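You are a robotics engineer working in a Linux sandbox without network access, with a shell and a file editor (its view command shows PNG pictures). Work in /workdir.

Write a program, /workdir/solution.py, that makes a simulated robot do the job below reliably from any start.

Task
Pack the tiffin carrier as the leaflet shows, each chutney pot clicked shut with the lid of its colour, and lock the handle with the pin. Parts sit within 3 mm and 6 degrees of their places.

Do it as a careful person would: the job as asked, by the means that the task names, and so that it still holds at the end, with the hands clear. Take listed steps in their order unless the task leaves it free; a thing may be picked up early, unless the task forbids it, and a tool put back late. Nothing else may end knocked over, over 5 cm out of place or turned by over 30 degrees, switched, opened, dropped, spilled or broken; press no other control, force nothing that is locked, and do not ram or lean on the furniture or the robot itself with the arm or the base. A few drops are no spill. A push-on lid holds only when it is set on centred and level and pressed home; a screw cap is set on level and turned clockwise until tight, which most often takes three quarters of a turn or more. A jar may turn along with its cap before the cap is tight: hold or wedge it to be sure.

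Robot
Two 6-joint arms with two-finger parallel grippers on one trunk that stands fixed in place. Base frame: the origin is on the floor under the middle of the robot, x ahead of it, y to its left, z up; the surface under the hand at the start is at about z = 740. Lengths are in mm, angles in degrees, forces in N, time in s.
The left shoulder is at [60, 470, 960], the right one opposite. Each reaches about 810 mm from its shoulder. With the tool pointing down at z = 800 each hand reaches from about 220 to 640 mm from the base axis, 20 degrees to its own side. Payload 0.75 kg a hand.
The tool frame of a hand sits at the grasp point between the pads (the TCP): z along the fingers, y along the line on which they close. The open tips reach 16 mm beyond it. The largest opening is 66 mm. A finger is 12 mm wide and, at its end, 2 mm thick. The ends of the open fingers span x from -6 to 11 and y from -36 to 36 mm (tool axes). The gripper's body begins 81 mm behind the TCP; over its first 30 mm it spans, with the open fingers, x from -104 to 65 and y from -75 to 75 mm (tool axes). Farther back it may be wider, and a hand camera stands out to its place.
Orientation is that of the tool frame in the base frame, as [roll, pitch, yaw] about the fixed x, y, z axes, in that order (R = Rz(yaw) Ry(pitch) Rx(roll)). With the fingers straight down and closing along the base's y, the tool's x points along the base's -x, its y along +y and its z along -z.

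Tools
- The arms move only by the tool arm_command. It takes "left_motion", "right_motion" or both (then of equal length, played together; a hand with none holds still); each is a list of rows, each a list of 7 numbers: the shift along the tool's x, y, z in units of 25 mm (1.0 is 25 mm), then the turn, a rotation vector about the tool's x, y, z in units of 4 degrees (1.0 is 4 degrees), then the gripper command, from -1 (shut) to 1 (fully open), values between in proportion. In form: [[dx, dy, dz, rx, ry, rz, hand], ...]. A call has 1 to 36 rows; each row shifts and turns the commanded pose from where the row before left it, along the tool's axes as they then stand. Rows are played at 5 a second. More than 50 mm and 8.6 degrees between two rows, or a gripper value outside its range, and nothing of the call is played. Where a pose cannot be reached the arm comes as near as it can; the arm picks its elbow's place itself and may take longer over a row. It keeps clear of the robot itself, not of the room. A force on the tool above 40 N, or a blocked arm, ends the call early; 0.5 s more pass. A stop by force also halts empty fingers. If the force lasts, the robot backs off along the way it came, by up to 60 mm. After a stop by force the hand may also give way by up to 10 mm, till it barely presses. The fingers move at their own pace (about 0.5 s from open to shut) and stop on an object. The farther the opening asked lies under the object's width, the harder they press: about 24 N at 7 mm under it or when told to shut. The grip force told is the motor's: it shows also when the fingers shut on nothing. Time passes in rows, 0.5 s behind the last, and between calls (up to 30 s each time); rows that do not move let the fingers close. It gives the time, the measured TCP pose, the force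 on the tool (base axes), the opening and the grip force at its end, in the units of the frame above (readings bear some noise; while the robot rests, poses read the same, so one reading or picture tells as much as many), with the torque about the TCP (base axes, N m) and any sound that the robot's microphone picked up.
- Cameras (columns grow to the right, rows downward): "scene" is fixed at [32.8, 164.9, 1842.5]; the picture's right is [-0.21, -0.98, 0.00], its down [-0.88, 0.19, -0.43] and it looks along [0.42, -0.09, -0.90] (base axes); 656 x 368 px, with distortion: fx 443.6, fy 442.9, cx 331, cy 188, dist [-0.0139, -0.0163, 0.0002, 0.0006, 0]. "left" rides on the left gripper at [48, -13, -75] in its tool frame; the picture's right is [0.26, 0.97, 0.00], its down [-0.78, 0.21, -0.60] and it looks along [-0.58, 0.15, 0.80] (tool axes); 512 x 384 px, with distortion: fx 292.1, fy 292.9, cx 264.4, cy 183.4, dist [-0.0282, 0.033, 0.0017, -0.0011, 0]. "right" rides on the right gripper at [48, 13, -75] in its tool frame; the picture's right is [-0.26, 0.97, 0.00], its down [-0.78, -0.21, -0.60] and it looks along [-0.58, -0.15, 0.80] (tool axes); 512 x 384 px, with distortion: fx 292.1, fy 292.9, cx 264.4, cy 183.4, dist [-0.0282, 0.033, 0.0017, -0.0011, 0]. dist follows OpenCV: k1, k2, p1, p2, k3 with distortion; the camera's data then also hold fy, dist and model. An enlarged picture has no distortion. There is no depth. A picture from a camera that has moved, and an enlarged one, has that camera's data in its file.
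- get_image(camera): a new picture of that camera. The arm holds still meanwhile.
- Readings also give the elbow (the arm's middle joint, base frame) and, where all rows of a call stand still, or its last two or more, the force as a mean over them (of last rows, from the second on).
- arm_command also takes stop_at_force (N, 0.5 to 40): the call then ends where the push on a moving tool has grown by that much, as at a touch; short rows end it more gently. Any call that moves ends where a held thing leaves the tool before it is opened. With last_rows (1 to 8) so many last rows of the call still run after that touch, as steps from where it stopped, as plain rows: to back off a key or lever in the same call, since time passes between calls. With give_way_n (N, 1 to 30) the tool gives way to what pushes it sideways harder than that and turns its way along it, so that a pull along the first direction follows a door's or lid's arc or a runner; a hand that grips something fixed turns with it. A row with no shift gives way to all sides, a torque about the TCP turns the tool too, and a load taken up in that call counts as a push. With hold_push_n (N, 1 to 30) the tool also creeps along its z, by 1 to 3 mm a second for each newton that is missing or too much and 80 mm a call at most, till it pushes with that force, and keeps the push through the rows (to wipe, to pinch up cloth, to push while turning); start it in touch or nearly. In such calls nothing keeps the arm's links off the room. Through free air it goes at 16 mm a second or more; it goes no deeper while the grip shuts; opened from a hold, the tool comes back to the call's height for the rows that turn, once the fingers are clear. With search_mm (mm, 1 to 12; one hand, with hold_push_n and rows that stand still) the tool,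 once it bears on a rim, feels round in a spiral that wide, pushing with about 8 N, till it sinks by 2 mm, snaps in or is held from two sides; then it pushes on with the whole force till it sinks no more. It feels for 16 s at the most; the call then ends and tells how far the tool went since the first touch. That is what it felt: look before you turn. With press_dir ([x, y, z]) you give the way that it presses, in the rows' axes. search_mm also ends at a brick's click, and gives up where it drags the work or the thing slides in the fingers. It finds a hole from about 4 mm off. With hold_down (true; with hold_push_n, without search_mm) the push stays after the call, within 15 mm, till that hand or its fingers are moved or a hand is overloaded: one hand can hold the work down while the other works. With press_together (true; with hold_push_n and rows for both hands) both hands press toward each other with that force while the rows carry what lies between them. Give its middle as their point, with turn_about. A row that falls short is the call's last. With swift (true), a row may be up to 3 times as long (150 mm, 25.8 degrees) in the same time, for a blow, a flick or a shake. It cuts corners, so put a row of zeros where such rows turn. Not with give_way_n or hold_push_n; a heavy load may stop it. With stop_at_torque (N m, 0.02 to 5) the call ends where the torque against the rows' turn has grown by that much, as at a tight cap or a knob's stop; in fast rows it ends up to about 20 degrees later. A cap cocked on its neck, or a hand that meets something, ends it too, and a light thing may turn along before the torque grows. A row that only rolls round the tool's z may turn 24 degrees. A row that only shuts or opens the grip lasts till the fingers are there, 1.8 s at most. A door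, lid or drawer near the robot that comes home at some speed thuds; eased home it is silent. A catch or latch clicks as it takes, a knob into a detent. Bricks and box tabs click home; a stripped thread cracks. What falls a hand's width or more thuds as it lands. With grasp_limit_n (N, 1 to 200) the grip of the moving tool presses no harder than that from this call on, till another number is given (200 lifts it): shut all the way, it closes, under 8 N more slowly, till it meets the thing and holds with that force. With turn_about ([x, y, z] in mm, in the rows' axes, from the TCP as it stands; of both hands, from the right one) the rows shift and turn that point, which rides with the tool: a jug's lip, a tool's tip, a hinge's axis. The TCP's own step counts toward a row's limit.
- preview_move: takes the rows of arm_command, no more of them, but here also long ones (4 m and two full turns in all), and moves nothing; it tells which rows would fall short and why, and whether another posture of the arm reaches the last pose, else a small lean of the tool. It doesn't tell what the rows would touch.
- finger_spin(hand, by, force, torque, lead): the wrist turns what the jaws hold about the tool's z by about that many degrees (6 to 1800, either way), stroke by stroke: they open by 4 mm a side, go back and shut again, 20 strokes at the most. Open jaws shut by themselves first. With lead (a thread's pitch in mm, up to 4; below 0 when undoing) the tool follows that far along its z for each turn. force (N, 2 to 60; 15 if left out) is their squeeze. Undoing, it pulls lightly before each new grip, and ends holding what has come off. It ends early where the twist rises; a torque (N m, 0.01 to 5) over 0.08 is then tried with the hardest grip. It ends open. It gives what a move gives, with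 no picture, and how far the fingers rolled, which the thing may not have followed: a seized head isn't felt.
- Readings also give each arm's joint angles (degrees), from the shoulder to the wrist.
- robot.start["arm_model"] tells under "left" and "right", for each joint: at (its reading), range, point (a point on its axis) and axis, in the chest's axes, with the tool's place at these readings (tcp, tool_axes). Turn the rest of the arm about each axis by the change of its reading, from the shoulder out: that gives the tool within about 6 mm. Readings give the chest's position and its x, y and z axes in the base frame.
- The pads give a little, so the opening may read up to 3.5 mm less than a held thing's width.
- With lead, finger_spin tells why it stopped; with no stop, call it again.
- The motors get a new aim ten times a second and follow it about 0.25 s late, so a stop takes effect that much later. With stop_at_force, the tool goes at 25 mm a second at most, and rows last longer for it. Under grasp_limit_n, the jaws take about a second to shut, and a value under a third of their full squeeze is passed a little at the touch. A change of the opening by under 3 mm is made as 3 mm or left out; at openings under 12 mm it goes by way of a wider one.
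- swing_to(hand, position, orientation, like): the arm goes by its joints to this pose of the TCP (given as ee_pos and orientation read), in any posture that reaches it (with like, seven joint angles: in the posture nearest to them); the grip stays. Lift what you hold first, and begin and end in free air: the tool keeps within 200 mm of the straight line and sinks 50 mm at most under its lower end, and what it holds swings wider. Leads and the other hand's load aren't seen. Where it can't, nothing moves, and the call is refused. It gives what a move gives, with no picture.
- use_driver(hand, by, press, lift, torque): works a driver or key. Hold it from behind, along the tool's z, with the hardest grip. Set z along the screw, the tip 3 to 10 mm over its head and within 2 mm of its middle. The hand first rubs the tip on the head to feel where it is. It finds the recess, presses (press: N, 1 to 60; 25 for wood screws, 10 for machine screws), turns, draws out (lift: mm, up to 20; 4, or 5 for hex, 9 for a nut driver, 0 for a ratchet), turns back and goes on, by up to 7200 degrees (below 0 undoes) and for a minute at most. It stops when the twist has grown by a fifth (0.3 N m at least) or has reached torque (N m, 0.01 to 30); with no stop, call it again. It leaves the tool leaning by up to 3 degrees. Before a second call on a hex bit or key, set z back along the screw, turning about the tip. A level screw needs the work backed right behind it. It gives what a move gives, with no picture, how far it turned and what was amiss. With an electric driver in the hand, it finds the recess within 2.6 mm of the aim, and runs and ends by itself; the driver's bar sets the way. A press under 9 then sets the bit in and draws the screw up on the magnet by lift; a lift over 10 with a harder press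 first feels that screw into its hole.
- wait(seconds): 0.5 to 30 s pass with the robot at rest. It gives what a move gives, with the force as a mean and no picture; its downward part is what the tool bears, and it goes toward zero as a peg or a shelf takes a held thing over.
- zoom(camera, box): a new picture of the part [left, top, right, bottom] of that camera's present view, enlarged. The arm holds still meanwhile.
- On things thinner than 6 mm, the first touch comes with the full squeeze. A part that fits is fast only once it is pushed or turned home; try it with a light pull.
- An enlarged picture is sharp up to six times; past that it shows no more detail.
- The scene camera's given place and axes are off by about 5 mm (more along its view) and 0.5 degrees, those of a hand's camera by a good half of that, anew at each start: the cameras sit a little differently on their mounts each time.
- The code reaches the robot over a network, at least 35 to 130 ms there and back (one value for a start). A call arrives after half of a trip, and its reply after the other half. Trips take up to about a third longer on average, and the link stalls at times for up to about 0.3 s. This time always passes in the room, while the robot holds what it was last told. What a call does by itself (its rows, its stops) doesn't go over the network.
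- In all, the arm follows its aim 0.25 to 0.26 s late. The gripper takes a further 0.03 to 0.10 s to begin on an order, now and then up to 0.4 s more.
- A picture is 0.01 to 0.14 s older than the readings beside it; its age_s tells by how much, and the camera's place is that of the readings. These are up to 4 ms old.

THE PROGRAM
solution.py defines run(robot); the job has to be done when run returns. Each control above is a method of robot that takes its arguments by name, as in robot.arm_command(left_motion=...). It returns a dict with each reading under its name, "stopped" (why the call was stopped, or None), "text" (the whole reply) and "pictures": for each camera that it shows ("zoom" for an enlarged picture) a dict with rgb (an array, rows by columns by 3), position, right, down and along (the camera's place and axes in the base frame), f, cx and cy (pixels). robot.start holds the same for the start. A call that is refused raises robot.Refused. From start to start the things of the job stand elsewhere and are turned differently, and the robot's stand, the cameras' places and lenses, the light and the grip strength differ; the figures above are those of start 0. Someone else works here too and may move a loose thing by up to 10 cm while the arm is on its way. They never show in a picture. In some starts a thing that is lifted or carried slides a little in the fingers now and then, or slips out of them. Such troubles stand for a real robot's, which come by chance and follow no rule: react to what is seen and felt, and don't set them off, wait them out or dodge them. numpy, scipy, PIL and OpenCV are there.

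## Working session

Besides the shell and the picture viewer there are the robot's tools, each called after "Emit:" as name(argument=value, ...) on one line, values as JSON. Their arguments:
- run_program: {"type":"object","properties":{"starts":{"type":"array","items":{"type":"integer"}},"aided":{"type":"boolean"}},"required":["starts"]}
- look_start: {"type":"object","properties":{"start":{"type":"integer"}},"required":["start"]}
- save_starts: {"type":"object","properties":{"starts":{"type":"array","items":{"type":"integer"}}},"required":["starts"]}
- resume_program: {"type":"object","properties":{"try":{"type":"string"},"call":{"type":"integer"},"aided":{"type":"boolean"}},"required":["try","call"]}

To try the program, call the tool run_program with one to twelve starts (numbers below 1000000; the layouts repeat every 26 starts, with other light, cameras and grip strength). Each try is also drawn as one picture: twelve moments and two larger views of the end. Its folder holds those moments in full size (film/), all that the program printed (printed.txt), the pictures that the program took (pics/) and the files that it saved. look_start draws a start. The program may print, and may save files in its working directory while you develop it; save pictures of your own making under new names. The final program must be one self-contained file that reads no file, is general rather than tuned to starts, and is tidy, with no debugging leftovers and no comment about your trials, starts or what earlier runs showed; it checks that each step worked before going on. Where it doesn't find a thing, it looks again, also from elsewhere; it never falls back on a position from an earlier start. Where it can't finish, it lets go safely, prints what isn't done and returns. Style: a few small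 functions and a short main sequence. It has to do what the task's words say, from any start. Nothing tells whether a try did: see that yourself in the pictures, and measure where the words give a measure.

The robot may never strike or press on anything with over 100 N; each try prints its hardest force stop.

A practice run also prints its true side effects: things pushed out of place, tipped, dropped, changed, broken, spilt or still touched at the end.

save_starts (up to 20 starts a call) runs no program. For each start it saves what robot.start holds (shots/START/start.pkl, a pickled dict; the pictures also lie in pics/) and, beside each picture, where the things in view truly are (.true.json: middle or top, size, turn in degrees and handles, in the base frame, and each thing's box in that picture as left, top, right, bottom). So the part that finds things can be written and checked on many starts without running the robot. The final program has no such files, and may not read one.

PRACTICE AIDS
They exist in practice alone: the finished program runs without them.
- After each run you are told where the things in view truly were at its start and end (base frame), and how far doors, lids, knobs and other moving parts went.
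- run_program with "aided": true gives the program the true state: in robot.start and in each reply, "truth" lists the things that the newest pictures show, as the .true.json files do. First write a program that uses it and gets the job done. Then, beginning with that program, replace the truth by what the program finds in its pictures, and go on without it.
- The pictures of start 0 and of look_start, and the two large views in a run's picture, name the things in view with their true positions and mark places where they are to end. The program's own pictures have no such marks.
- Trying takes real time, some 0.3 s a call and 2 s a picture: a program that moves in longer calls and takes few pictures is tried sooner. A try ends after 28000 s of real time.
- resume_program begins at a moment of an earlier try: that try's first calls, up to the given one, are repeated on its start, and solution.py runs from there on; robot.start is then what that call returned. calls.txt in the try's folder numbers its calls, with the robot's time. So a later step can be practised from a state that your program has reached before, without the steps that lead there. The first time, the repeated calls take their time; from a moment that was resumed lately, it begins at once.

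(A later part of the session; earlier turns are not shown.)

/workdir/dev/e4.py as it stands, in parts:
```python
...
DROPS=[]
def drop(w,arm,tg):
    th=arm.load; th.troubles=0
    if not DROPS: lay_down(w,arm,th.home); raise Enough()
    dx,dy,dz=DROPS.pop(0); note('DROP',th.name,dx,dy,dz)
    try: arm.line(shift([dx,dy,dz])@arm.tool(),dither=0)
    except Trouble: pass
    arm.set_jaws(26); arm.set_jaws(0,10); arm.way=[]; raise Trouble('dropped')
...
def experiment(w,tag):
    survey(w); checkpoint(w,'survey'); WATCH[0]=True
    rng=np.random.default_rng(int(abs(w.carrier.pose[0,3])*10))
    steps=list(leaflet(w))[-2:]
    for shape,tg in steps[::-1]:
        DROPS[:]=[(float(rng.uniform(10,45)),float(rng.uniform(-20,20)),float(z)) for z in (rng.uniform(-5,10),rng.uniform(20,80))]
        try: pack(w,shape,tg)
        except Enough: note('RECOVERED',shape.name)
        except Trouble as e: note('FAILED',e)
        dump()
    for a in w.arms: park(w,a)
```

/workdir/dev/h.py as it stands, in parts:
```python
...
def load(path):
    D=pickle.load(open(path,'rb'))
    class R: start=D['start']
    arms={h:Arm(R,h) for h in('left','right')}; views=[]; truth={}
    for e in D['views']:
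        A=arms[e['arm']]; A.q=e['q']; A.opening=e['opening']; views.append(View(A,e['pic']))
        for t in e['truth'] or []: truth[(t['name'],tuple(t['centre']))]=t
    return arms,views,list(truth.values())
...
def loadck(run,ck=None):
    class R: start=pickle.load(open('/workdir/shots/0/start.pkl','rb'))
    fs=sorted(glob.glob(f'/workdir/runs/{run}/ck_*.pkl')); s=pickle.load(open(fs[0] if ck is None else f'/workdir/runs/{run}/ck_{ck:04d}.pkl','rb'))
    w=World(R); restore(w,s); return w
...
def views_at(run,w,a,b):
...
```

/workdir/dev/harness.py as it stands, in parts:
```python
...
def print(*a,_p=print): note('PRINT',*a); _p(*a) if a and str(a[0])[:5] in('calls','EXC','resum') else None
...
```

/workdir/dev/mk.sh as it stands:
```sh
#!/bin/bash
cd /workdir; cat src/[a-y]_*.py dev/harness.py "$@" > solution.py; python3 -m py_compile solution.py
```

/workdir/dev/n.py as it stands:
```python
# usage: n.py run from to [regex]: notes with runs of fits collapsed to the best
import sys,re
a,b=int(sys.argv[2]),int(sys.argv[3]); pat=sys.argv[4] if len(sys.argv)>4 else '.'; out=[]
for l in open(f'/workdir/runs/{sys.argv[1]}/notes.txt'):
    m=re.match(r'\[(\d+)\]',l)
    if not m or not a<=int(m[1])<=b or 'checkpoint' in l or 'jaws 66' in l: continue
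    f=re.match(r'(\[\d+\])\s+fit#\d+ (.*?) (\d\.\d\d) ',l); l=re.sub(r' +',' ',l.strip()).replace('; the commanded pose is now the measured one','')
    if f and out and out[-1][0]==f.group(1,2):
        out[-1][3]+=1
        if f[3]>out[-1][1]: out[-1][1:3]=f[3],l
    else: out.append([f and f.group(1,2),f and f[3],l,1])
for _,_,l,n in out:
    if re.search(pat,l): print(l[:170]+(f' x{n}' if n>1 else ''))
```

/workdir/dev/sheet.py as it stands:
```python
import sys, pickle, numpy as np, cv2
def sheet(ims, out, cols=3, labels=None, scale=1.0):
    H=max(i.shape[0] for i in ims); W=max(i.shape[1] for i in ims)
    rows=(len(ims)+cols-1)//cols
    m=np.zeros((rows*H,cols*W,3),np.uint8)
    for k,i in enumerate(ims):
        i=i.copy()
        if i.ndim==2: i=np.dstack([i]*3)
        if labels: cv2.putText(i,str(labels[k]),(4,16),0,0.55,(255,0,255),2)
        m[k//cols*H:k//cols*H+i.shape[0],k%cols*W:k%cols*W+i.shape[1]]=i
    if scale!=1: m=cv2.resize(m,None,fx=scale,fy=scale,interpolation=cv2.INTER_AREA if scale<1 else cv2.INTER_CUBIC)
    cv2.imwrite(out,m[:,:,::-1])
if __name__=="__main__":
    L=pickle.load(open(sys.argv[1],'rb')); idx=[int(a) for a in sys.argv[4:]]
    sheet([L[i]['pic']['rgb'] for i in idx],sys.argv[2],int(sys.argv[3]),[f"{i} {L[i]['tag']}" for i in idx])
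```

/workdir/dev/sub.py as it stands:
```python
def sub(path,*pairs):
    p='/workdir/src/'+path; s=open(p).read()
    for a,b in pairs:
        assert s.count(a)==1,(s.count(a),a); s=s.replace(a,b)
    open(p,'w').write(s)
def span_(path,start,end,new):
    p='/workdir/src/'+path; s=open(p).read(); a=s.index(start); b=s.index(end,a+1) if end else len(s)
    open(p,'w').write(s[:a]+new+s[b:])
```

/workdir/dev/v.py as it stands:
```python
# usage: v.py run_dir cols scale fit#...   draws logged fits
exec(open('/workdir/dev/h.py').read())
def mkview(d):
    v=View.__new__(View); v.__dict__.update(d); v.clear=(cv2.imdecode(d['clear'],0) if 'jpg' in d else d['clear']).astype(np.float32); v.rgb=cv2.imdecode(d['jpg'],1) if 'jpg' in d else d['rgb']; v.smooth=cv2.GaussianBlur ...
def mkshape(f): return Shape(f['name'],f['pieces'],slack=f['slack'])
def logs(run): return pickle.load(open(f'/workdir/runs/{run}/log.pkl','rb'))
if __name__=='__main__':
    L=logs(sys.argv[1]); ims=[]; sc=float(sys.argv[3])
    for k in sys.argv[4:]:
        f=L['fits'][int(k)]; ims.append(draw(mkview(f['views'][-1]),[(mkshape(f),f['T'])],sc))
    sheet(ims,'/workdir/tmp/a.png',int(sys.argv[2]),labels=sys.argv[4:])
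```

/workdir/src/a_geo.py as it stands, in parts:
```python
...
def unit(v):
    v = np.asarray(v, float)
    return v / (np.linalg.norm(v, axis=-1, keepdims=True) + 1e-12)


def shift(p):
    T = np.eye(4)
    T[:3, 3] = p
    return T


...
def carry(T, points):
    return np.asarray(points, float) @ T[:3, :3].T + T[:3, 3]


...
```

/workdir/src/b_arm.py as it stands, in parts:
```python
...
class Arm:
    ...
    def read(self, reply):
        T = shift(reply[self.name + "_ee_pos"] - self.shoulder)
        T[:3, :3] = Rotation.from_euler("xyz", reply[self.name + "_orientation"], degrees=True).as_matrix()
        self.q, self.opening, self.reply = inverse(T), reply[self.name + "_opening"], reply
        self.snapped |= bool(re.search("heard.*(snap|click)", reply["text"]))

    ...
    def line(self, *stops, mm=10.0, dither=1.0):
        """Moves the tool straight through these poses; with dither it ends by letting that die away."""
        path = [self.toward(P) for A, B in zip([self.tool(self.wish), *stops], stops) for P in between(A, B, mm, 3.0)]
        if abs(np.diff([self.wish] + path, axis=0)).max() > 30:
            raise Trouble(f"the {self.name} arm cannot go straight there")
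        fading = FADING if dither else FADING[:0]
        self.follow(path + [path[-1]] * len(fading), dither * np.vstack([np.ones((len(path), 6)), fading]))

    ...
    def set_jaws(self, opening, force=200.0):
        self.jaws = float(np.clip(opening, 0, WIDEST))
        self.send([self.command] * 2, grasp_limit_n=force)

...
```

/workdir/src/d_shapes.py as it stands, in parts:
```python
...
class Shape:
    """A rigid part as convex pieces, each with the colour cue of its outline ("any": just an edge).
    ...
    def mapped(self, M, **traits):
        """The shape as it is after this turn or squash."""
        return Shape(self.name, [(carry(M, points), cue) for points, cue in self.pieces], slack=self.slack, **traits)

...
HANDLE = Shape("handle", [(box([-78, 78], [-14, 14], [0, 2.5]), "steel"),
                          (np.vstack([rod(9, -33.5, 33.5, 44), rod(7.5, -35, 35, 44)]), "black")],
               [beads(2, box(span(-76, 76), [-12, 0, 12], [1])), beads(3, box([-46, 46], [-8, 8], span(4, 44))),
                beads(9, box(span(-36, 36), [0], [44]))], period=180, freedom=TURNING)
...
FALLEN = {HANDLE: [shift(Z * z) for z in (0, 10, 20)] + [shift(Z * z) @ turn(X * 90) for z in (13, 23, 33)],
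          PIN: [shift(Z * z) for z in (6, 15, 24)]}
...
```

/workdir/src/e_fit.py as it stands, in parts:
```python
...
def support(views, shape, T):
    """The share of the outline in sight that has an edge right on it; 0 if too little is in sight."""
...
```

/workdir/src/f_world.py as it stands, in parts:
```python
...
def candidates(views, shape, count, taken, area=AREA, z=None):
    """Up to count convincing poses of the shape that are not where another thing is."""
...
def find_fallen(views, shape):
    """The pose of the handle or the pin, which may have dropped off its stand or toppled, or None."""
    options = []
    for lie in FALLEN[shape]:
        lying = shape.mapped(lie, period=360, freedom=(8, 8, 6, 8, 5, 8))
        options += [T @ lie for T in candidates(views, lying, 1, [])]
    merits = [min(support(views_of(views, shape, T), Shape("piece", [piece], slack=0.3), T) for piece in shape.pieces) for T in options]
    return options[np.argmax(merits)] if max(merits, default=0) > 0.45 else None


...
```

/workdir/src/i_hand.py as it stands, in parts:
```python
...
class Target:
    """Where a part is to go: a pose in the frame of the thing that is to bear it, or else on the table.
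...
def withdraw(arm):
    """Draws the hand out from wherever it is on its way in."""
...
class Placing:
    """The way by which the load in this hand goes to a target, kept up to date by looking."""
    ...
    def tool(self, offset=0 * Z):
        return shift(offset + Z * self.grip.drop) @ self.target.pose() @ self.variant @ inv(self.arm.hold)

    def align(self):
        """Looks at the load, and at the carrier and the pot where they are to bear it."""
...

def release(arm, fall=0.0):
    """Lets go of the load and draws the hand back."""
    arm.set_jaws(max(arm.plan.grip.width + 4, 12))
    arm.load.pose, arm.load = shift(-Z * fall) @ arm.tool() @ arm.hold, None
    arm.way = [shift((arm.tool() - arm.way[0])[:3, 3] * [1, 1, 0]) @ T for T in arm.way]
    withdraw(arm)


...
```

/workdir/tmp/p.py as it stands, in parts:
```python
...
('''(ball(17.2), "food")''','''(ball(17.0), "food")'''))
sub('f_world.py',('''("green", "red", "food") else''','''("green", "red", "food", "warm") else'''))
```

Emit:
run_program(starts=[104,105,107,109,110,114], aided=true)

```text
start 104: the program ran to its end; ended at 1271 s after 505 calls; force stops 0; side effects: none; picture: runs/030_start104/film.png
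truly, at the start (base frame, mm): tiffin carrier middle [545.0, 80.0, 827.0], turned -90.0 degrees; ribbed tin middle [397.0, 255.0, 764.0], turned 171.0 degrees; three well tin middle [407.0, 454.0, 764.0], turned -120.0 degrees; quartered tin middle [625.0, 411.0, 764.0], turned -175.0 degrees; cheela roll middle [713.0, -301.0, 753.0], turned -41.0 degrees; cheela roll middle [521.0, -383.0, 753.0], turned 14.0 degrees; cheela roll middle [503.0, -182.0, 761.0], turned -91.0 degrees; laddoo middle [385.0, -310.0, 764.0], turned -90.0 degrees; laddoo middle [330.0, -128.0, 756.0], turned -4.0 degrees; laddoo middle [555.0, -310.0, 764.0], turned -90.0 degrees; laddoo middle [562.0, -226.0, 764.0], turned -90.0 degrees; green chutney pot middle [493.0, -45.0, 753.0], turned 96.0 degrees; red chutney pot middle [408.0, -68.0, 753.0], turned 149.0 degrees; green chutney pot middle [317.0, -278.0, 753.0], turned 2.0 degrees; tiffin lid middle [562.0, 246.0, 749.0], turned -87.0 degrees; carrying handle middle [410.0, 59.0, 786.0], turned -90.0 degrees
truly, at the end (base frame, mm): tiffin carrier middle [545.0, 80.0, 827.0], turned -90.0 degrees; ribbed tin middle [395.0, 253.0, 764.0], turned 171.0 degrees; three well tin middle [405.0, 450.0, 764.0], turned -122.0 degrees; quartered tin middle [628.0, 411.0, 764.0], turned -172.0 degrees; cheela roll middle [713.0, -301.0, 753.0], turned -41.0 degrees; cheela roll middle [521.0, -383.0, 753.0], turned 14.0 degrees; cheela roll middle [503.0, -182.0, 761.0], turned -91.0 degrees; laddoo middle [385.0, -310.0, 764.0], turned -90.0 degrees; laddoo middle [330.0, -128.0, 756.0], turned -4.0 degrees; laddoo middle [555.0, -310.0, 764.0], turned -90.0 degrees; laddoo middle [562.0, -226.0, 764.0], turned -90.0 degrees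; green chutney pot middle [493.0, -45.0, 753.0], turned 96.0 degrees; red chutney pot middle [376.0, -130.0, 754.0], turned 147.0 degrees; green chutney pot middle [317.0, -278.0, 753.0], turned 2.0 degrees; tiffin lid middle [564.0, 242.0, 749.0], turned -85.0 degrees; carrying handle middle [489.0, 535.0, 751.0], turned 173.0 degrees
calls 505 real 1034 cpu 186

start 105: the program ran to its end; ended at 1598 s after 696 calls; force stops 0; side effects: none; picture: runs/030_start105/film.png
truly, at the start (base frame, mm): tiffin carrier middle [511.0, 193.0, 827.0], turned -91.0 degrees; ribbed tin middle [360.0, 360.0, 764.0], turned -90.0 degrees; three well tin middle [321.0, 533.0, 764.0], turned -87.0 degrees; quartered tin middle [502.0, 552.0, 764.0], turned 45.0 degrees; cheela roll middle [468.0, -18.0, 753.0], turned 96.0 degrees; cheela roll middle [478.0, -97.0, 761.0], turned 22.0 degrees; cheela roll middle [316.0, -201.0, 761.0], turned -162.0 degrees; laddoo middle [393.0, -281.0, 756.0], turned 45.0 degrees; laddoo middle [410.0, -210.0, 764.0], turned -90.0 degrees; laddoo middle [505.0, -210.0, 764.0], turned -90.0 degrees; laddoo middle [406.0, 20.0, 756.0], turned -180.0 degrees; green chutney pot middle [305.0, 29.0, 753.0], turned 36.0 degrees; red chutney pot middle [579.0, -97.0, 753.0], turned 2.0 degrees; green chutney pot middle [388.0, -33.0, 753.0], turned -89.0 degrees; tiffin lid middle [511.0, 349.0, 749.0], turned -87.0 degrees; carrying handle middle [371.0, 154.0, 786.0], turned -101.0 degrees
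truly, at the end (base frame, mm): tiffin carrier middle [492.0, 167.0, 827.0], turned -93.0 degrees; ribbed tin middle [360.0, 360.0, 764.0], turned -90.0 degrees; three well tin middle [321.0, 533.0, 764.0], turned -87.0 degrees; quartered tin middle [501.0, 552.0, 764.0], turned 45.0 degrees; cheela roll middle [468.0, -18.0, 753.0], turned 96.0 degrees; cheela roll middle [478.0, -97.0, 761.0], turned 22.0 degrees; cheela roll middle [316.0, -201.0, 761.0], turned -162.0 degrees; laddoo middle [393.0, -281.0, 756.0], turned 45.0 degrees; laddoo middle [410.0, -210.0, 764.0], turned -90.0 degrees; laddoo middle [505.0, -210.0, 764.0], turned -90.0 degrees; laddoo middle [409.0, 15.0, 756.0], turned 172.0 degrees; green chutney pot middle [305.0, 29.0, 753.0], turned 36.0 degrees; red chutney pot middle [579.0, -97.0, 753.0], turned 2.0 degrees; green chutney pot middle [388.0, -33.0, 753.0], turned -89.0 degrees; tiffin lid middle [511.0, 349.0, 749.0], turned -87.0 degrees; carrying handle middle [630.0, 588.0, 791.0], turned 11.0 degrees
calls 696 real 1235 cpu 233

start 107: the program ran to its end; ended at 747 s after 310 calls; force stops 0; side effects: none; picture: runs/030_start107/film.png
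truly, at the start (base frame, mm): tiffin carrier middle [481.0, 177.0, 827.0], turned -88.0 degrees; ribbed tin middle [364.0, 365.0, 764.0], turned -90.0 degrees; three well tin middle [335.0, 547.0, 764.0], turned -94.0 degrees; quartered tin middle [540.0, 536.0, 764.0], turned 35.0 degrees; cheela roll middle [552.0, -40.0, 753.0], turned -109.0 degrees; cheela roll middle [358.0, -109.0, 761.0], turned 170.0 degrees; cheela roll middle [301.0, -181.0, 761.0], turned -153.0 degrees; laddoo middle [332.0, -280.0, 756.0], turned 40.0 degrees; laddoo middle [588.0, -117.0, 756.0], turned 126.0 degrees; laddoo middle [505.0, -210.0, 764.0], turned -90.0 degrees; laddoo middle [637.0, -263.0, 756.0], turned -77.0 degrees; green chutney pot middle [413.0, 55.0, 753.0], turned 3.0 degrees; red chutney pot middle [478.0, 56.0, 753.0], turned 98.0 degrees; green chutney pot middle [319.0, -28.0, 753.0], turned -161.0 degrees; tiffin lid middle [507.0, 354.0, 749.0], turned -87.0 degrees; carrying handle middle [339.0, 157.0, 786.0], turned -92.0 degrees
truly, at the end (base frame, mm): tiffin carrier middle [481.0, 177.0, 827.0], turned -88.0 degrees; ribbed tin middle [364.0, 365.0, 764.0], turned -90.0 degrees; three well tin middle [327.0, 542.0, 764.0], turned -85.0 degrees; quartered tin middle [541.0, 534.0, 764.0], turned 36.0 degrees; cheela roll middle [552.0, -40.0, 753.0], turned -109.0 degrees; cheela roll middle [358.0, -109.0, 761.0], turned 170.0 degrees; cheela roll middle [301.0, -181.0, 761.0], turned -153.0 degrees; laddoo middle [332.0, -280.0, 756.0], turned 40.0 degrees; laddoo middle [588.0, -117.0, 756.0], turned 126.0 degrees; laddoo middle [505.0, -210.0, 764.0], turned -90.0 degrees; laddoo middle [637.0, -263.0, 756.0], turned -77.0 degrees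; green chutney pot middle [413.0, 55.0, 753.0], turned 3.0 degrees; red chutney pot middle [478.0, 56.0, 753.0], turned 98.0 degrees; green chutney pot middle [319.0, -28.0, 753.0], turned -161.0 degrees; tiffin lid middle [507.0, 354.0, 749.0], turned -87.0 degrees; carrying handle middle [414.0, 597.0, 790.0], turned -26.0 degrees
calls 310 real 651 cpu 108

start 109: the program ran to its end; ended at 903 s after 376 calls; force stops 0; side effects: none; picture: runs/030_start109/film.png
truly, at the start (base frame, mm): tiffin carrier middle [507.0, 126.0, 827.0], turned -95.0 degrees; ribbed tin middle [362.0, 327.0, 764.0], turned 0.0 degrees; three well tin middle [361.0, 506.0, 764.0], turned 115.0 degrees; quartered tin middle [617.0, 501.0, 764.0], turned -151.0 degrees; cheela roll middle [508.0, -5.0, 753.0], turned 136.0 degrees; cheela roll middle [394.0, -155.0, 761.0], turned -145.0 degrees; cheela roll middle [492.0, -100.0, 757.0], turned 139.0 degrees; laddoo middle [688.0, -167.0, 756.0], turned -34.0 degrees; laddoo middle [556.0, -345.0, 756.0], turned 48.0 degrees; laddoo middle [577.0, -258.0, 756.0], turned 180.0 degrees; laddoo middle [512.0, -176.0, 764.0], turned -90.0 degrees; green chutney pot middle [411.0, -23.0, 753.0], turned 80.0 degrees; red chutney pot middle [597.0, -170.0, 753.0], turned 149.0 degrees; green chutney pot middle [340.0, -83.0, 753.0], turned -98.0 degrees; tiffin lid middle [518.0, 302.0, 749.0], turned -90.0 degrees; carrying handle middle [361.0, 105.0, 786.0], turned -104.0 degrees
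truly, at the end (base frame, mm): tiffin carrier middle [507.0, 126.0, 827.0], turned -95.0 degrees; ribbed tin middle [362.0, 327.0, 764.0], turned 0.0 degrees; three well tin middle [358.0, 507.0, 764.0], turned 115.0 degrees; quartered tin middle [617.0, 501.0, 764.0], turned -151.0 degrees; cheela roll middle [508.0, -5.0, 753.0], turned 136.0 degrees; cheela roll middle [394.0, -155.0, 761.0], turned -145.0 degrees; cheela roll middle [492.0, -100.0, 757.0], turned 139.0 degrees; laddoo middle [688.0, -167.0, 756.0], turned -34.0 degrees; laddoo middle [556.0, -345.0, 756.0], turned 48.0 degrees; laddoo middle [577.0, -258.0, 756.0], turned 180.0 degrees; laddoo middle [512.0, -176.0, 764.0], turned -90.0 degrees; green chutney pot middle [411.0, -23.0, 753.0], turned 80.0 degrees; red chutney pot middle [597.0, -170.0, 753.0], turned 149.0 degrees; green chutney pot middle [340.0, -83.0, 753.0], turned -98.0 degrees; tiffin lid middle [518.0, 302.0, 749.0], turned -90.0 degrees; carrying handle middle [521.0, 422.0, 766.0], turned -7.0 degrees
calls 376 real 778 cpu 149

start 110: the program ran to its end; ended at 730 s after 302 calls; force stops 0; side effects: none; picture: runs/030_start110/film.png
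truly, at the start (base frame, mm): tiffin carrier middle [482.0, 139.0, 827.0], turned -90.0 degrees; ribbed tin middle [345.0, 326.0, 764.0], turned -54.0 degrees; three well tin middle [370.0, 518.0, 764.0], turned -88.0 degrees; quartered tin middle [692.0, 412.0, 764.0], turned -7.0 degrees; cheela roll middle [320.0, -330.0, 753.0], turned -10.0 degrees; cheela roll middle [421.0, -164.0, 761.0], turned -38.0 degrees; cheela roll middle [505.0, -180.0, 761.0], turned -7.0 degrees; laddoo middle [326.0, -254.0, 764.0], turned -91.0 degrees; laddoo middle [430.0, -332.0, 756.0], turned -67.0 degrees; laddoo middle [445.0, -66.0, 756.0], turned 78.0 degrees; laddoo middle [610.0, -211.0, 756.0], turned -93.0 degrees; green chutney pot middle [330.0, -60.0, 753.0], turned -80.0 degrees; red chutney pot middle [388.0, -38.0, 753.0], turned -78.0 degrees; green chutney pot middle [457.0, 13.0, 753.0], turned 84.0 degrees; tiffin lid middle [518.0, 302.0, 749.0], turned -90.0 degrees; carrying handle middle [360.0, 109.0, 786.0], turned -90.0 degrees
truly, at the end (base frame, mm): tiffin carrier middle [482.0, 139.0, 827.0], turned -90.0 degrees; ribbed tin middle [345.0, 326.0, 764.0], turned -54.0 degrees; three well tin middle [370.0, 518.0, 764.0], turned -88.0 degrees; quartered tin middle [692.0, 412.0, 764.0], turned -7.0 degrees; cheela roll middle [320.0, -330.0, 753.0], turned -10.0 degrees; cheela roll middle [421.0, -164.0, 761.0], turned -38.0 degrees; cheela roll middle [505.0, -180.0, 761.0], turned -7.0 degrees; laddoo middle [326.0, -254.0, 764.0], turned -91.0 degrees; laddoo middle [430.0, -332.0, 756.0], turned -67.0 degrees; laddoo middle [445.0, -66.0, 756.0], turned 78.0 degrees; laddoo middle [610.0, -211.0, 756.0], turned -93.0 degrees; green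 chutney pot middle [330.0, -60.0, 753.0], turned -80.0 degrees; red chutney pot middle [388.0, -38.0, 753.0], turned -78.0 degrees; green chutney pot middle [457.0, 13.0, 753.0], turned 84.0 degrees; tiffin lid middle [518.0, 302.0, 749.0], turned -90.0 degrees; carrying handle middle [542.0, 461.0, 766.0], turned -8.0 degrees
calls 302 real 633 cpu 100

start 114: the program ran to its end; ended at 924 s after 404 calls; force stops 0; side effects: none; picture: runs/030_start114/film.png
truly, at the start (base frame, mm): tiffin carrier middle [527.0, 235.0, 827.0], turned -91.0 degrees; ribbed tin middle [411.0, 439.0, 764.0], turned -86.0 degrees; three well tin middle [501.0, 617.0, 764.0], turned -97.0 degrees; quartered tin middle [745.0, 557.0, 764.0], turned 79.0 degrees; cheela roll middle [506.0, -185.0, 761.0], turned -137.0 degrees; cheela roll middle [605.0, 48.0, 753.0], turned -113.0 degrees; cheela roll middle [343.0, -240.0, 753.0], turned -176.0 degrees; laddoo middle [385.0, -160.0, 764.0], turned -90.0 degrees; laddoo middle [541.0, 16.0, 756.0], turned -150.0 degrees; laddoo middle [661.0, -71.0, 756.0], turned 133.0 degrees; laddoo middle [562.0, -76.0, 764.0], turned -90.0 degrees; green chutney pot middle [314.0, -84.0, 753.0], turned -147.0 degrees; red chutney pot middle [418.0, 100.0, 753.0], turned -81.0 degrees; green chutney pot middle [358.0, 84.0, 753.0], turned 155.0 degrees; tiffin lid middle [569.0, 413.0, 749.0], turned -86.0 degrees; carrying handle middle [384.0, 235.0, 786.0], turned -92.0 degrees
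truly, at the end (base frame, mm): tiffin carrier middle [526.0, 234.0, 827.0], turned -92.0 degrees; ribbed tin middle [411.0, 439.0, 764.0], turned -86.0 degrees; three well tin middle [504.0, 614.0, 764.0], turned -97.0 degrees; quartered tin middle [745.0, 557.0, 764.0], turned 79.0 degrees; cheela roll middle [506.0, -185.0, 761.0], turned -137.0 degrees; cheela roll middle [605.0, 48.0, 753.0], turned -113.0 degrees; laddoo middle [541.0, 16.0, 756.0], turned -150.0 degrees; laddoo middle [661.0, -71.0, 756.0], turned 133.0 degrees; laddoo middle [562.0, -76.0, 764.0], turned -90.0 degrees; red chutney pot middle [418.0, 100.0, 753.0], turned -81.0 degrees; green chutney pot middle [358.0, 84.0, 753.0], turned 155.0 degrees; tiffin lid middle [569.0, 413.0, 749.0], turned -86.0 degrees; carrying handle middle [414.0, 666.0, 751.0], turned -152.0 degrees; tiffin pin middle [447.0, 217.0, 746.0], turned -179.0 degrees; green pot lid middle [487.0, 96.0, 745.0], turned -173.0 degrees; red pot lid middle [450.0, 19.0, 745.0], turned -172.0 degrees
calls 404 real 796 cpu 168
```

```bash
cd /workdir; for s in 104 105 107 109 110 114; do echo == $s; python3 dev/n.py 030_start$s 0 2000 'PLAN|PRINT|DROP|FOUND|RECOV|FAILED' | grep -v "PRINT dropped" | sed -E 's/\[\(\[/(/; s/\.0//g; s/PRINT //; s/ +/ /g' | cut -c1-110 | head -34; done
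```

```text
== 104
[69] PLAN pin right 0.11 l15 t0 d0 [353.7 72.9 764.2] -> [538.2 83. 899.4]
[84] DROP pin 44.32 -4.64 4.67
[97] FOUND pin [366. 67.9 762.7] []
[106] PLAN pin right 0.11 l15 t0 d0 [366. 67.9 762.7] -> [537.7 83. 899.9]
[121] DROP pin 31.44 14.63 28.49
[134] FOUND pin [368.6 84.8 765. ] []
[143] PLAN pin right 0.15 l15 t0 d0 [368.6 84.8 765. ] -> [537.5 82.9 900.1]
[167] RECOVERED pin
[167] PLAN handle left 0.12 l9 t20 d0 [403.3 61.5 761.2] -> [537.5 82.9 891.6]
[181] DROP handle 19.24 1.47 -3.81
[202] FOUND handle [422.6 63. 765.9] (455, 61, 758], 100)]
[211] PLAN handle left 2.85 l0 t90 d1 [422.6 63. 765.9] -> [518. 478. 744.5]
[237] the handle is not where it was
[246] FOUND handle [584.2 588.8 779.5] (497, 334, 751], 97)]
[255] PLAN none handle
[255] no grip reaches the handle
[264] FOUND handle [642.5 740.8 759.3] (497, 334, 751], 97)]
[273] PLAN none handle
[273] no grip reaches the handle
[360] FOUND handle [505.3 356.8 756.3] (497, 334, 751], 97)]
[369] PLAN handle left 36 l0 t-85 d1 [505.3 356.8 756.3] -> [494. 550. 744.5]
[395] the handle is not where it was
[404] FOUND handle [484.9 559.1 757.2] (490, 531, 751], 97)]
[413] PLAN handle left 2.81 l-0 t-90 d1 [484.9 559.1 757.2] -> [518. 478. 744.5]
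[440] the handle is not where it was
[449] FOUND handle [584.5 587. 781. ] (485, 388, 751], 97)]
[458] PLAN none handle
[458] no grip reaches the handle
[467] FOUND handle [453.5 401.3 758.9] (485, 388, 751], 97)]
[476] PLAN handle left 1.20 l0 t-85 d1 [453.5 401.3 758.9] -> [494. 550. 744.5]
[504] the handle is not where it was
[504] FAILED the handle could not be packed
== 105
[69] PLAN pin right 0.19 l15 t0 d0 [327.4 171.8 763.9] -> [512.8 187.8 899.7]
[82] DROP pin 21.18 -17.19 -1.46
[95] FOUND pin [350.1 151.3 761.7] []
[104] PLAN pin right 0.14 l15 t0 d0 [350.1 151.3 761.7] -> [494.8 163.3 900.2]
[120] DROP pin 44.23 -14.17 59.39
[133] FOUND pin [414.5 133.1 747.4] []
[142] PLAN pin left 1.31 l-15 t0 d0 [414.5 133.1 747.4] -> [494.6 163.2 900.1]
[164] RECOVERED pin
[164] PLAN handle left 06 l-5 t10 d0 [373.5 150.2 761.7] -> [494.6 163.2 891.6]
[177] DROP handle 30.71 -12.63 -1.65
[189] FOUND handle [406. 140.6 766.5] (429, 137, 761], 92)]
[198] PLAN handle left 1.46 l1 t85 d1 [406. 140.6 766.5] -> [662. 580. 744.5]
[224] PLAN handle left 0.10 l10 t10 d0 [658.7 574.2 740.9] -> [494.7 163.1 891.5]
[228] the handle is not where it was
[237] FOUND handle [527.6 673.8 782.5] (630, 588, 791], 19)]
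[246] PLAN handle left 16 l1 t-85 d1 [527.6 673.8 782.5] -> [632. 472. 744.5]
[251] the handle is not where it was
[338] FOUND handle None (630, 588, 791], 19)]
[347] the handle is not in sight
[425] FOUND handle None (630, 588, 791], 19)]
[434] the handle is not in sight
[512] FOUND handle None (630, 588, 791], 19)]
[521] the handle is not in sight
[599] FOUND handle None (630, 588, 791], 19)]
[608] the handle is not in sight
[686] FOUND handle None (630, 588, 791], 19)]
[695] the handle is not in sight
[695] FAILED the handle could not be packed
== 107
[69] PLAN pin right 0.15 l15 t0 d0 [290.5 172.5 764.8] -> [481.8 180.9 899.5]
[84] DROP pin 36.19 14.57 7.35
[97] FOUND pin [309.1 189. 765. ] []
[106] PLAN pin right 0.50 l20 t0 d0 [309.1 189. 765. ] -> [481.7 180.9 900.2]
[120] DROP pin 33.54 -19.37 63.45
[142] FOUND pin [286.6 137. 758.6] []
[151] PLAN pin right 0.14 l15 t0 d0 [286.6 137. 758.6] -> [481.6 180.9 900.3]
[175] RECOVERED pin
[175] PLAN handle left 05 l-5 t0 d0 [339.6 159.5 761.7] -> [481.6 180.9 891.8]
[189] DROP handle 18.51 -9.52 5.21
[201] FOUND handle [368.8 139.5 756.9] (394, 140, 755], 89)]
[210] PLAN handle left 1.67 l0 t90 d1 [368.8 139.5 756.9] -> [440. 628. 744.5]
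[234] the handle is not where it was
[243] FOUND handle [403.3 599.6 742.9] (407, 597, 766], 0)]
[252] PLAN handle left 08 l-10 t-10 d0 [403.3 599.6 742.9] -> [481.8 181.1 891.6]
[266] DROP handle 13.65 -4.80 72.77
[278] FOUND handle [423.8 595.4 767.3] (418, 597, 790], 19)]
[287] PLAN handle left 05 l-5 t0 d0 [423.8 595.4 767.3] -> [481.7 181.2 891.8]
[309] RECOVERED handle
== 109
[69] PLAN pin right 0.12 l15 t0 d0 [311.5 128.3 764.2] -> [502.6 127.6 899.5]
[82] DROP pin 431 2.34 8.13
[95] FOUND pin [336.2 134.6 765.3] []
[104] PLAN pin right 0.22 l15 t0 d0 [336.2 134.6 765.3] -> [502.7 127.5 899.8]
[118] DROP pin 13.75 -2.94 60.98
[131] FOUND pin [340.1 132.4 765.6] []
[140] PLAN pin right 0.22 l15 t0 d0 [340.1 132.4 765.6] -> [502.7 127.4 899.9]
[162] RECOVERED pin
[162] PLAN handle left 06 l0 t10 d0 [357.2 105.4 761.5] -> [502.7 127.4 891.4]
[177] DROP handle 30.98 -2.99 0.47
[198] FOUND handle [384.3 95.6 762.9] (413, 93, 756], 99)]
[207] PLAN none handle
[207] no grip reaches the handle
[225] FOUND handle [384.4 95.8 764.3] (413, 93, 756], 99)]
[234] PLAN handle left 30 l1 t85 d1 [384.4 95.8 764.3] -> [482. 520. 744.5]
[261] the handle is not where it was
[270] FOUND handle [472.9 470.5 757.9] (465, 492, 751], 97)]
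[279] PLAN handle left 0.94 l0 t85 d1 [472.9 470.5 757.9] -> [500. 424. 744.5]
[302] the handle is not where it was
[311] FOUND handle [483.4 444.8 742.3] (488, 444, 766], 0)]
[320] PLAN handle left 06 l0 t10 d0 [483.4 444.8 742.3] -> [502.6 127.5 891.6]
[333] DROP handle 38.82 -18.23 43.62
[345] FOUND handle [517.8 422.9 742.1] (522, 422, 766], 0)]
[354] PLAN handle left 06 l0 t10 d0 [517.8 422.9 742.1] -> [502.8 127.5 891.5]
[375] RECOVERED handle
== 110
[69] PLAN pin right 0.12 l15 t0 d0 [305. 122.7 764.3] -> [476.6 143.4 899.7]
[83] DROP pin 39.27 7.37 8.16
[96] FOUND pin [317.1 124.5 761.7] []
[105] PLAN pin right 0.22 l15 t0 d0 [317.1 124.5 761.7] -> [476.6 143.2 899.6]
[121] DROP pin 17.35 -15.35 73.89
[134] FOUND pin [321.2 106.2 762.7] []
[143] PLAN pin right 0.12 l15 t0 d0 [321.2 106.2 762.7] -> [476.7 142.9 899.2]
[166] RECOVERED pin
[166] PLAN handle left 06 l0 t0 d0 [354.6 112. 762. ] -> [476.7 142.9 890.7]
[181] DROP handle 300 -10.33 -1.31
[193] FOUND handle [377.6 107.1 753.3] (410, 105, 758], 81)]
[202] PLAN handle left 0.85 l-1 t-85 d1 [377.6 107.1 753.3] -> [518. 496. 744.5]
[227] the handle is not where it was
[236] FOUND handle [506.5 478. 741.6] (516, 474, 766], 0)]
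[245] PLAN handle left 05 l0 t0 d0 [506.5 478. 741.6] -> [476. 143. 890.7]
[259] DROP handle 35.54 -16.10 58.42
[271] FOUND handle [532.4 464.2 740.7] (541, 460, 766], 0)]
[280] PLAN handle left 05 l0 t0 d0 [532.4 464.2 740.7] -> [475.9 142.8 891.1]
[301] RECOVERED handle
== 114
[69] PLAN pin left 0.44 l5 t0 d0 [330.9 249.5 764.1] -> [522.4 236.9 899.6]
[82] DROP pin 39.67 -18.65 -1.59
[94] FOUND pin [343.9 230.1 762.4] []
[103] PLAN pin left 0.44 l5 t0 d0 [343.9 230.1 762.4] -> [522.5 237.3 899.7]
[116] DROP pin 42.17 -3.14 33.79
[128] FOUND pin [444.8 232.3 747. ] []
[137] PLAN pin left 0.48 l5 t0 d0 [444.8 232.3 747. ] -> [522.5 237. 899.8]
[159] RECOVERED pin
[159] PLAN handle left 05 l-5 t0 d0 [380.2 236.7 762.2] -> [522.5 237. 891.3]
[172] DROP handle 19.26 -7.17 1.62
[184] FOUND handle [410.7 239.1 755.1] (441, 235, 757], 85)]
[193] PLAN handle left 0.65 l0 t80 d1 [410.7 239.1 755.1] -> [398. 694. 744.5]
[217] the handle is not where it was
[226] FOUND handle [395.8 688.8 757.3] (414, 666, 751], 97)]
[235] PLAN none handle
[235] no grip reaches the handle
[244] FOUND handle [396.3 688.8 756.7] (414, 666, 751], 97)]
[253] PLAN none handle
[253] no grip reaches the handle
[262] FOUND handle [397.4 690.5 756.7] (414, 666, 751], 97)]
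[271] PLAN none handle
[271] no grip reaches the handle
[280] FOUND handle [397.6 690.9 757.4] (414, 666, 751], 97)]
[289] PLAN none handle
[289] no grip reaches the handle
[376] FOUND handle [395.9 688.9 755.7] (414, 666, 751], 97)]
[385] PLAN none handle
[385] no grip reaches the handle
[394] FOUND handle [396.8 690.6 757. ] (414, 666, 751], 97)]
[403] PLAN none handle
[403] no grip reaches the handle
[403] FAILED the handle could not be packed
```

```bash
cd /workdir; cat > dev/pz.py <<'E'
# usage: pz.py cols run:from:to ...   zoom pictures by call number
import sys,cv2,glob; sys.path.insert(0,'/workdir/dev')
from sheet import sheet
ims=[];lab=[]
for a in sys.argv[2:]:
    r,lo,hi=a.split(':')
    fs=sorted(glob.glob(f'/workdir/runs/{r}/pics/*_zoom.png'),key=lambda f:int(f.split('/')[-1].split('_')[0]))
    zs=[int(l.split()[0]) for l in open(f'/workdir/runs/{r}/calls.txt') if 'zoom' in l]
    for f,z in zip(fs,zs[len(zs)-len(fs):]):
        if int(lo)<=z<=int(hi): ims.append(cv2.resize(cv2.imread(f)[:,:,::-1],(400,300))); lab.append(f'{r[-3:]} {z}')
sheet(ims,'/workdir/tmp/a.png',int(sys.argv[1]),lab)
E
python3 dev/pz.py 4 030_start104:220:240 030_start114:200:220 030_start109:245:264; python3 dev/n.py 030_start114 193 218 | cut -c1-140;  python3 dev/n.py 030_start104 211 238 | cut -c1-140
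```

```text
[193] fit#15 carrier 0.78 [ 0.1 -0.2 0. ] [0. 0. 0.2]
[193] PLAN handle left 0.65 l0 t80 d1 [410.7 239.1 755.1] -> [398. 694. 744.5]
[197] fit#16 handle hand 0.68 [ 1.7 -0.7 0.7] [-0. 0. -0.2]
[200] fit#17 handle hand 0.83 [ 0.5 0.4 -0.2] [0. 0. 0.3]
[202] jaws 0.00 -> 16.90 F 33.00 miss [ 0.2 -1.2 1.1] [-0.9 -1.5 -0.2]
[205] fit#18 handle hand 0.78 [-0.3 1.7 -1.3] [-1.8 1.5 -0.9]
[211] fit#19 handle hand 0.77 [ 1.2 -0.7 -0.4] [-0.8 -0.1 2. ]
[213] jaws 22.00 -> 22.20 F 0.00 miss [-3. 3.5 -4. ] [-0.5 -0.8 -3.1]
[217] fit#20 handle hand 0.24 [-0.1 -2.9 -0.3] [ 0. 0. -2.6]
[217] PRINT the handle is not where it was
[211] fit#15 carrier 0.83 [ 0.3 0.2 -0.2] [0. 0. 0.4]
[211] PLAN handle left 2.85 l0 t90 d1 [422.6 63. 765.9] -> [518. 478. 744.5]
[215] fit#16 handle hand 0.55 [-2.5 0. -1.1] [0. 0. 0.1]
[218] fit#17 handle hand 0.70 [ 1.3 -0.4 -1. ] [ 0. -0. -0.1]
[222] jaws 0.00 -> 17.20 F 33.30 miss [-5.6 -2.8 -0.9] [-2.7 2.1 -5.6]
[225] fit#31 handle hand 0.71 [-1.3 1.6 -1.5] [ 0.5 2.4 -1.4] x61
[231] fit#79 handle hand 0.53 [-0.2 0.1 0.6] [ 0.8 -0.2 -0.1]
[233] jaws 22.00 -> 22.30 F 1.40 miss [-0.1 -0.3 -0.7] [-0. -0.3 -0.7]
[237] fit#80 handle hand 0.26 [-0.3 -9. 0.7] [ 0. 0. -5.1]
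[237] PRINT the handle is not where it was
```

View /workdir/tmp/a.png

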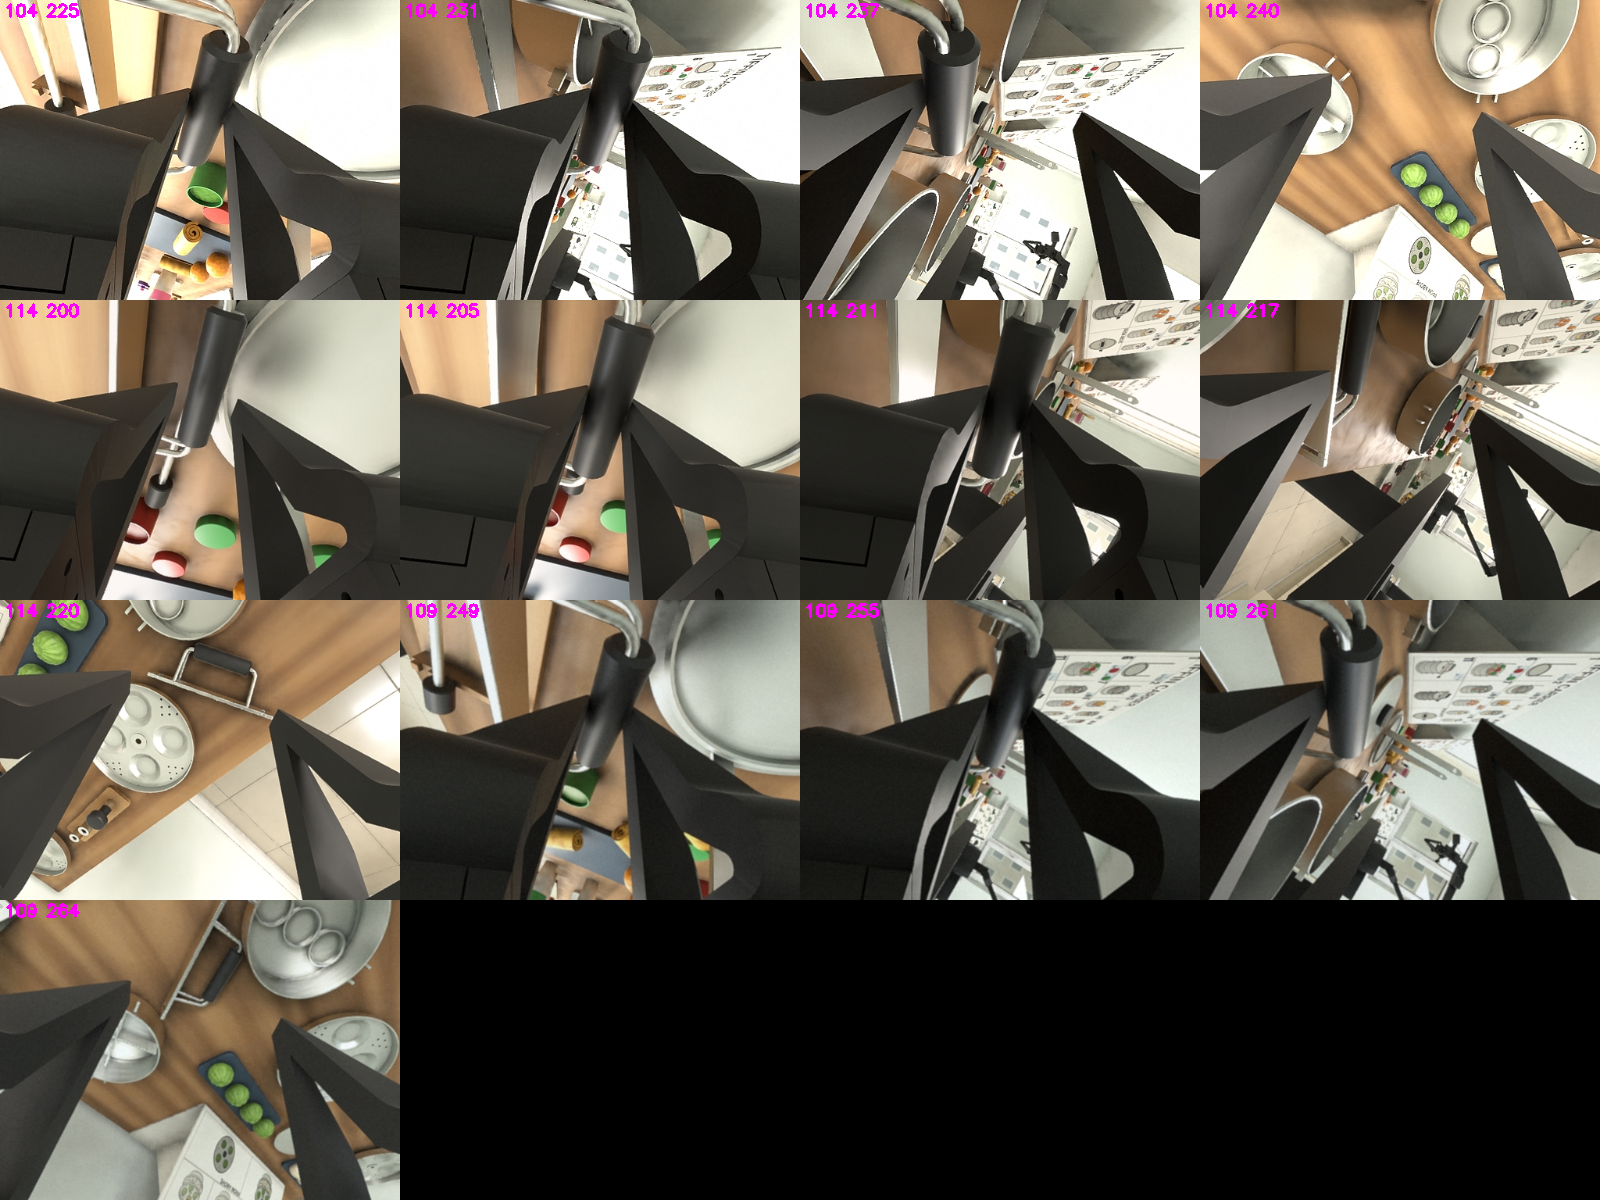

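```bash
cd /workdir; cat > dev/t88.py <<'E'
exec(open('/workdir/dev/v.py').read().split('\nif __name__')[0])
import re
for r in sys.argv[1:]:
    w=loadck(r); s=pickle.load(open(sorted(glob.glob(f'/workdir/runs/{r}/ck_*.pkl'))[0],'rb'))
    for a,t in zip(w.arms,s['tints']): a.tint=t
    N=open(f'/workdir/runs/{r}/notes.txt').read().split('\n'); last=0
    for l in N:
        m=re.match(r'\[(\d+)\] PRINT',l)
        if m: last=int(m[1])
        m=re.match(r'\[(\d+)\] FOUND handle .*\[\(\[(.*)\], (\d+)',l)
        if m and int(m[1])-last<25:
            V=views_at(r,w,last+1,int(m[1]))[:3]; tr=np.array(eval(m[2])); o=[]
            for lie in FALLEN[HANDLE]:
                for T in candidates(V,HANDLE.mapped(lie,period=360,freedom=(8,8,6,8,5,8)),1,[]):
                    T=T@lie; o.append((int(np.linalg.norm(carry(T,HANDLE.middle)-tr)),*[round(float(support(V,Shape('p',[p],slack=.3),T)),2) for p in HANDLE.pieces]))
            print(r[-3:],m[1],m[3],sorted(o,key=lambda a:-min(a[1:]))[:3],flush=True)
E
export OMP_NUM_THREADS=1 OPENBLAS_NUM_THREADS=1; (python3 dev/t88.py 030_start104 030_start105 030_start107 > tmp/o1.txt 2>&1 &); python3 dev/t88.py 030_start109 030_start110 030_start114; sleep 20; cat tmp/o1.txt
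```

```text
109 198 99 []
109 225 99 []
109 270 97 [(6, 0.66, 0.89), (5, 0.66, 0.87), (4, 0.66, 0.87)]
109 311 0 [(5, 0.79, 0.8), (5, 0.78, 0.78), (5, 0.79, 0.77)]
109 345 0 [(5, 0.83, 0.78), (5, 0.83, 0.78), (5, 0.83, 0.78)]
110 193 81 [(6, 0.63, 0.79), (8, 0.52, 0.76)]
110 236 0 [(9, 0.77, 0.86), (9, 0.76, 0.85), (9, 0.75, 0.86)]
110 271 0 [(9, 0.8, 0.73), (9, 0.81, 0.73), (11, 0.78, 0.68)]
114 184 85 [(4, 0.74, 0.81), (4, 0.72, 0.81), (8, 0.68, 0.7)]
114 226 97 [(5, 0.54, 0.78), (5, 0.5, 0.79), (239, 0.36, 0.44)]
114 244 97 [(5, 0.68, 0.76), (5, 0.68, 0.72), (28, 0.6, 0.26)]
114 262 97 [(4, 0.65, 0.72), (4, 0.52, 0.81), (198, 0.65, 0.23)]
114 280 97 [(5, 0.63, 0.91), (4, 0.61, 0.93), (28, 0.58, 0.24)]
114 394 97 [(5, 0.52, 0.86), (4, 0.49, 0.75)]
104 202 100 []
104 246 97 [(421, 0.42, 0.4), (392, 0.0, 0.65), (377, 0.0, 0.55)]
104 264 97 [(423, 0.48, 0.54), (394, 0.39, 0.48), (392, 0.39, 0.46)]
104 404 97 [(8, 0.65, 0.91), (9, 0.65, 0.91), (29, 0.59, 0.19)]
104 449 97 [(356, 0.42, 0.58), (213, 0.26, 0.38), (26, 0.03, 0.69)]
104 467 97 [(8, 0.67, 0.76), (8, 0.66, 0.77), (23, 0.75, 0.26)]
105 189 92 [(6, 0.69, 0.75), (6, 0.68, 0.79), (10, 0.67, 0.67)]
105 237 19 [(9, 0.46, 0.44), (213, 0.35, 0.71), (115, 0.31, 0.35)]
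107 201 89 [(2, 0.63, 0.84), (2, 0.62, 0.84), (18, 0.52, 0.34)]
107 243 0 [(5, 0.75, 0.78), (6, 0.75, 0.77), (5, 0.74, 0.64)]
107 278 19 [(4, 0.53, 0.63)]
```

```bash
cd /workdir; python3 - <<'E'
import sys; sys.path.insert(0,'/workdir/dev')
from sub import *
sub('f_world.py',('candidates(views, lying, 1, [])','candidates(views, lying, 3, [])'),('default=0) > 0.45','default=0) > 0.5'))
span_('i_hand.py','def release','def put','''def release(arm, fall=0.0, play=4.0):
    """Lets go of the load and draws the hand back."""
    arm.set_jaws(max(arm.plan.grip.width + play, 12))
    arm.load.pose, arm.load = shift(-Z * fall) @ arm.tool() @ arm.hold, None
    arm.way = [shift((arm.tool() - arm.way[0])[:3, 3] * [1, 1, 0]) @ T for T in arm.way]
    withdraw(arm)


def lay_down(world, arm, pose, look=True):
    """Lays the load down at this pose outside the carrier. Fingers that lie flat under it are drawn out level."""
    placing = Placing(world, arm, Target(pose))
    if look:
        placing.align()
    arm.line(*arm.way[-2:0:-1], placing.tool(), mm=5.0)
    ahead = placing.tool()[:3, 2]
    flat = abs(placing.tool()[2, 1]) > 0.6
    back = -45 * unit(ahead * [1, 1, 0]) if flat else -25 * ahead
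    arm.way = [placing.tool(offset) for offset in (0 * Z, back, back + 20 * Z)]
    release(arm, placing.grip.drop, 28 if flat else 4)


''')
p='/workdir/dev/e4.py'; s=open(p).read()
s=s.replace("steps[::-1]","steps[:1]").replace("    if not DROPS: lay_down","    if not DROPS: lay_down").replace("for z in (rng.uniform(-5,10),rng.uniform(20,80))]","for z in (rng.uniform(-5,10),)]")
open(p,'w').write(s)
E
dev/mk.sh dev/e4.py
```

```text
(no output)
```

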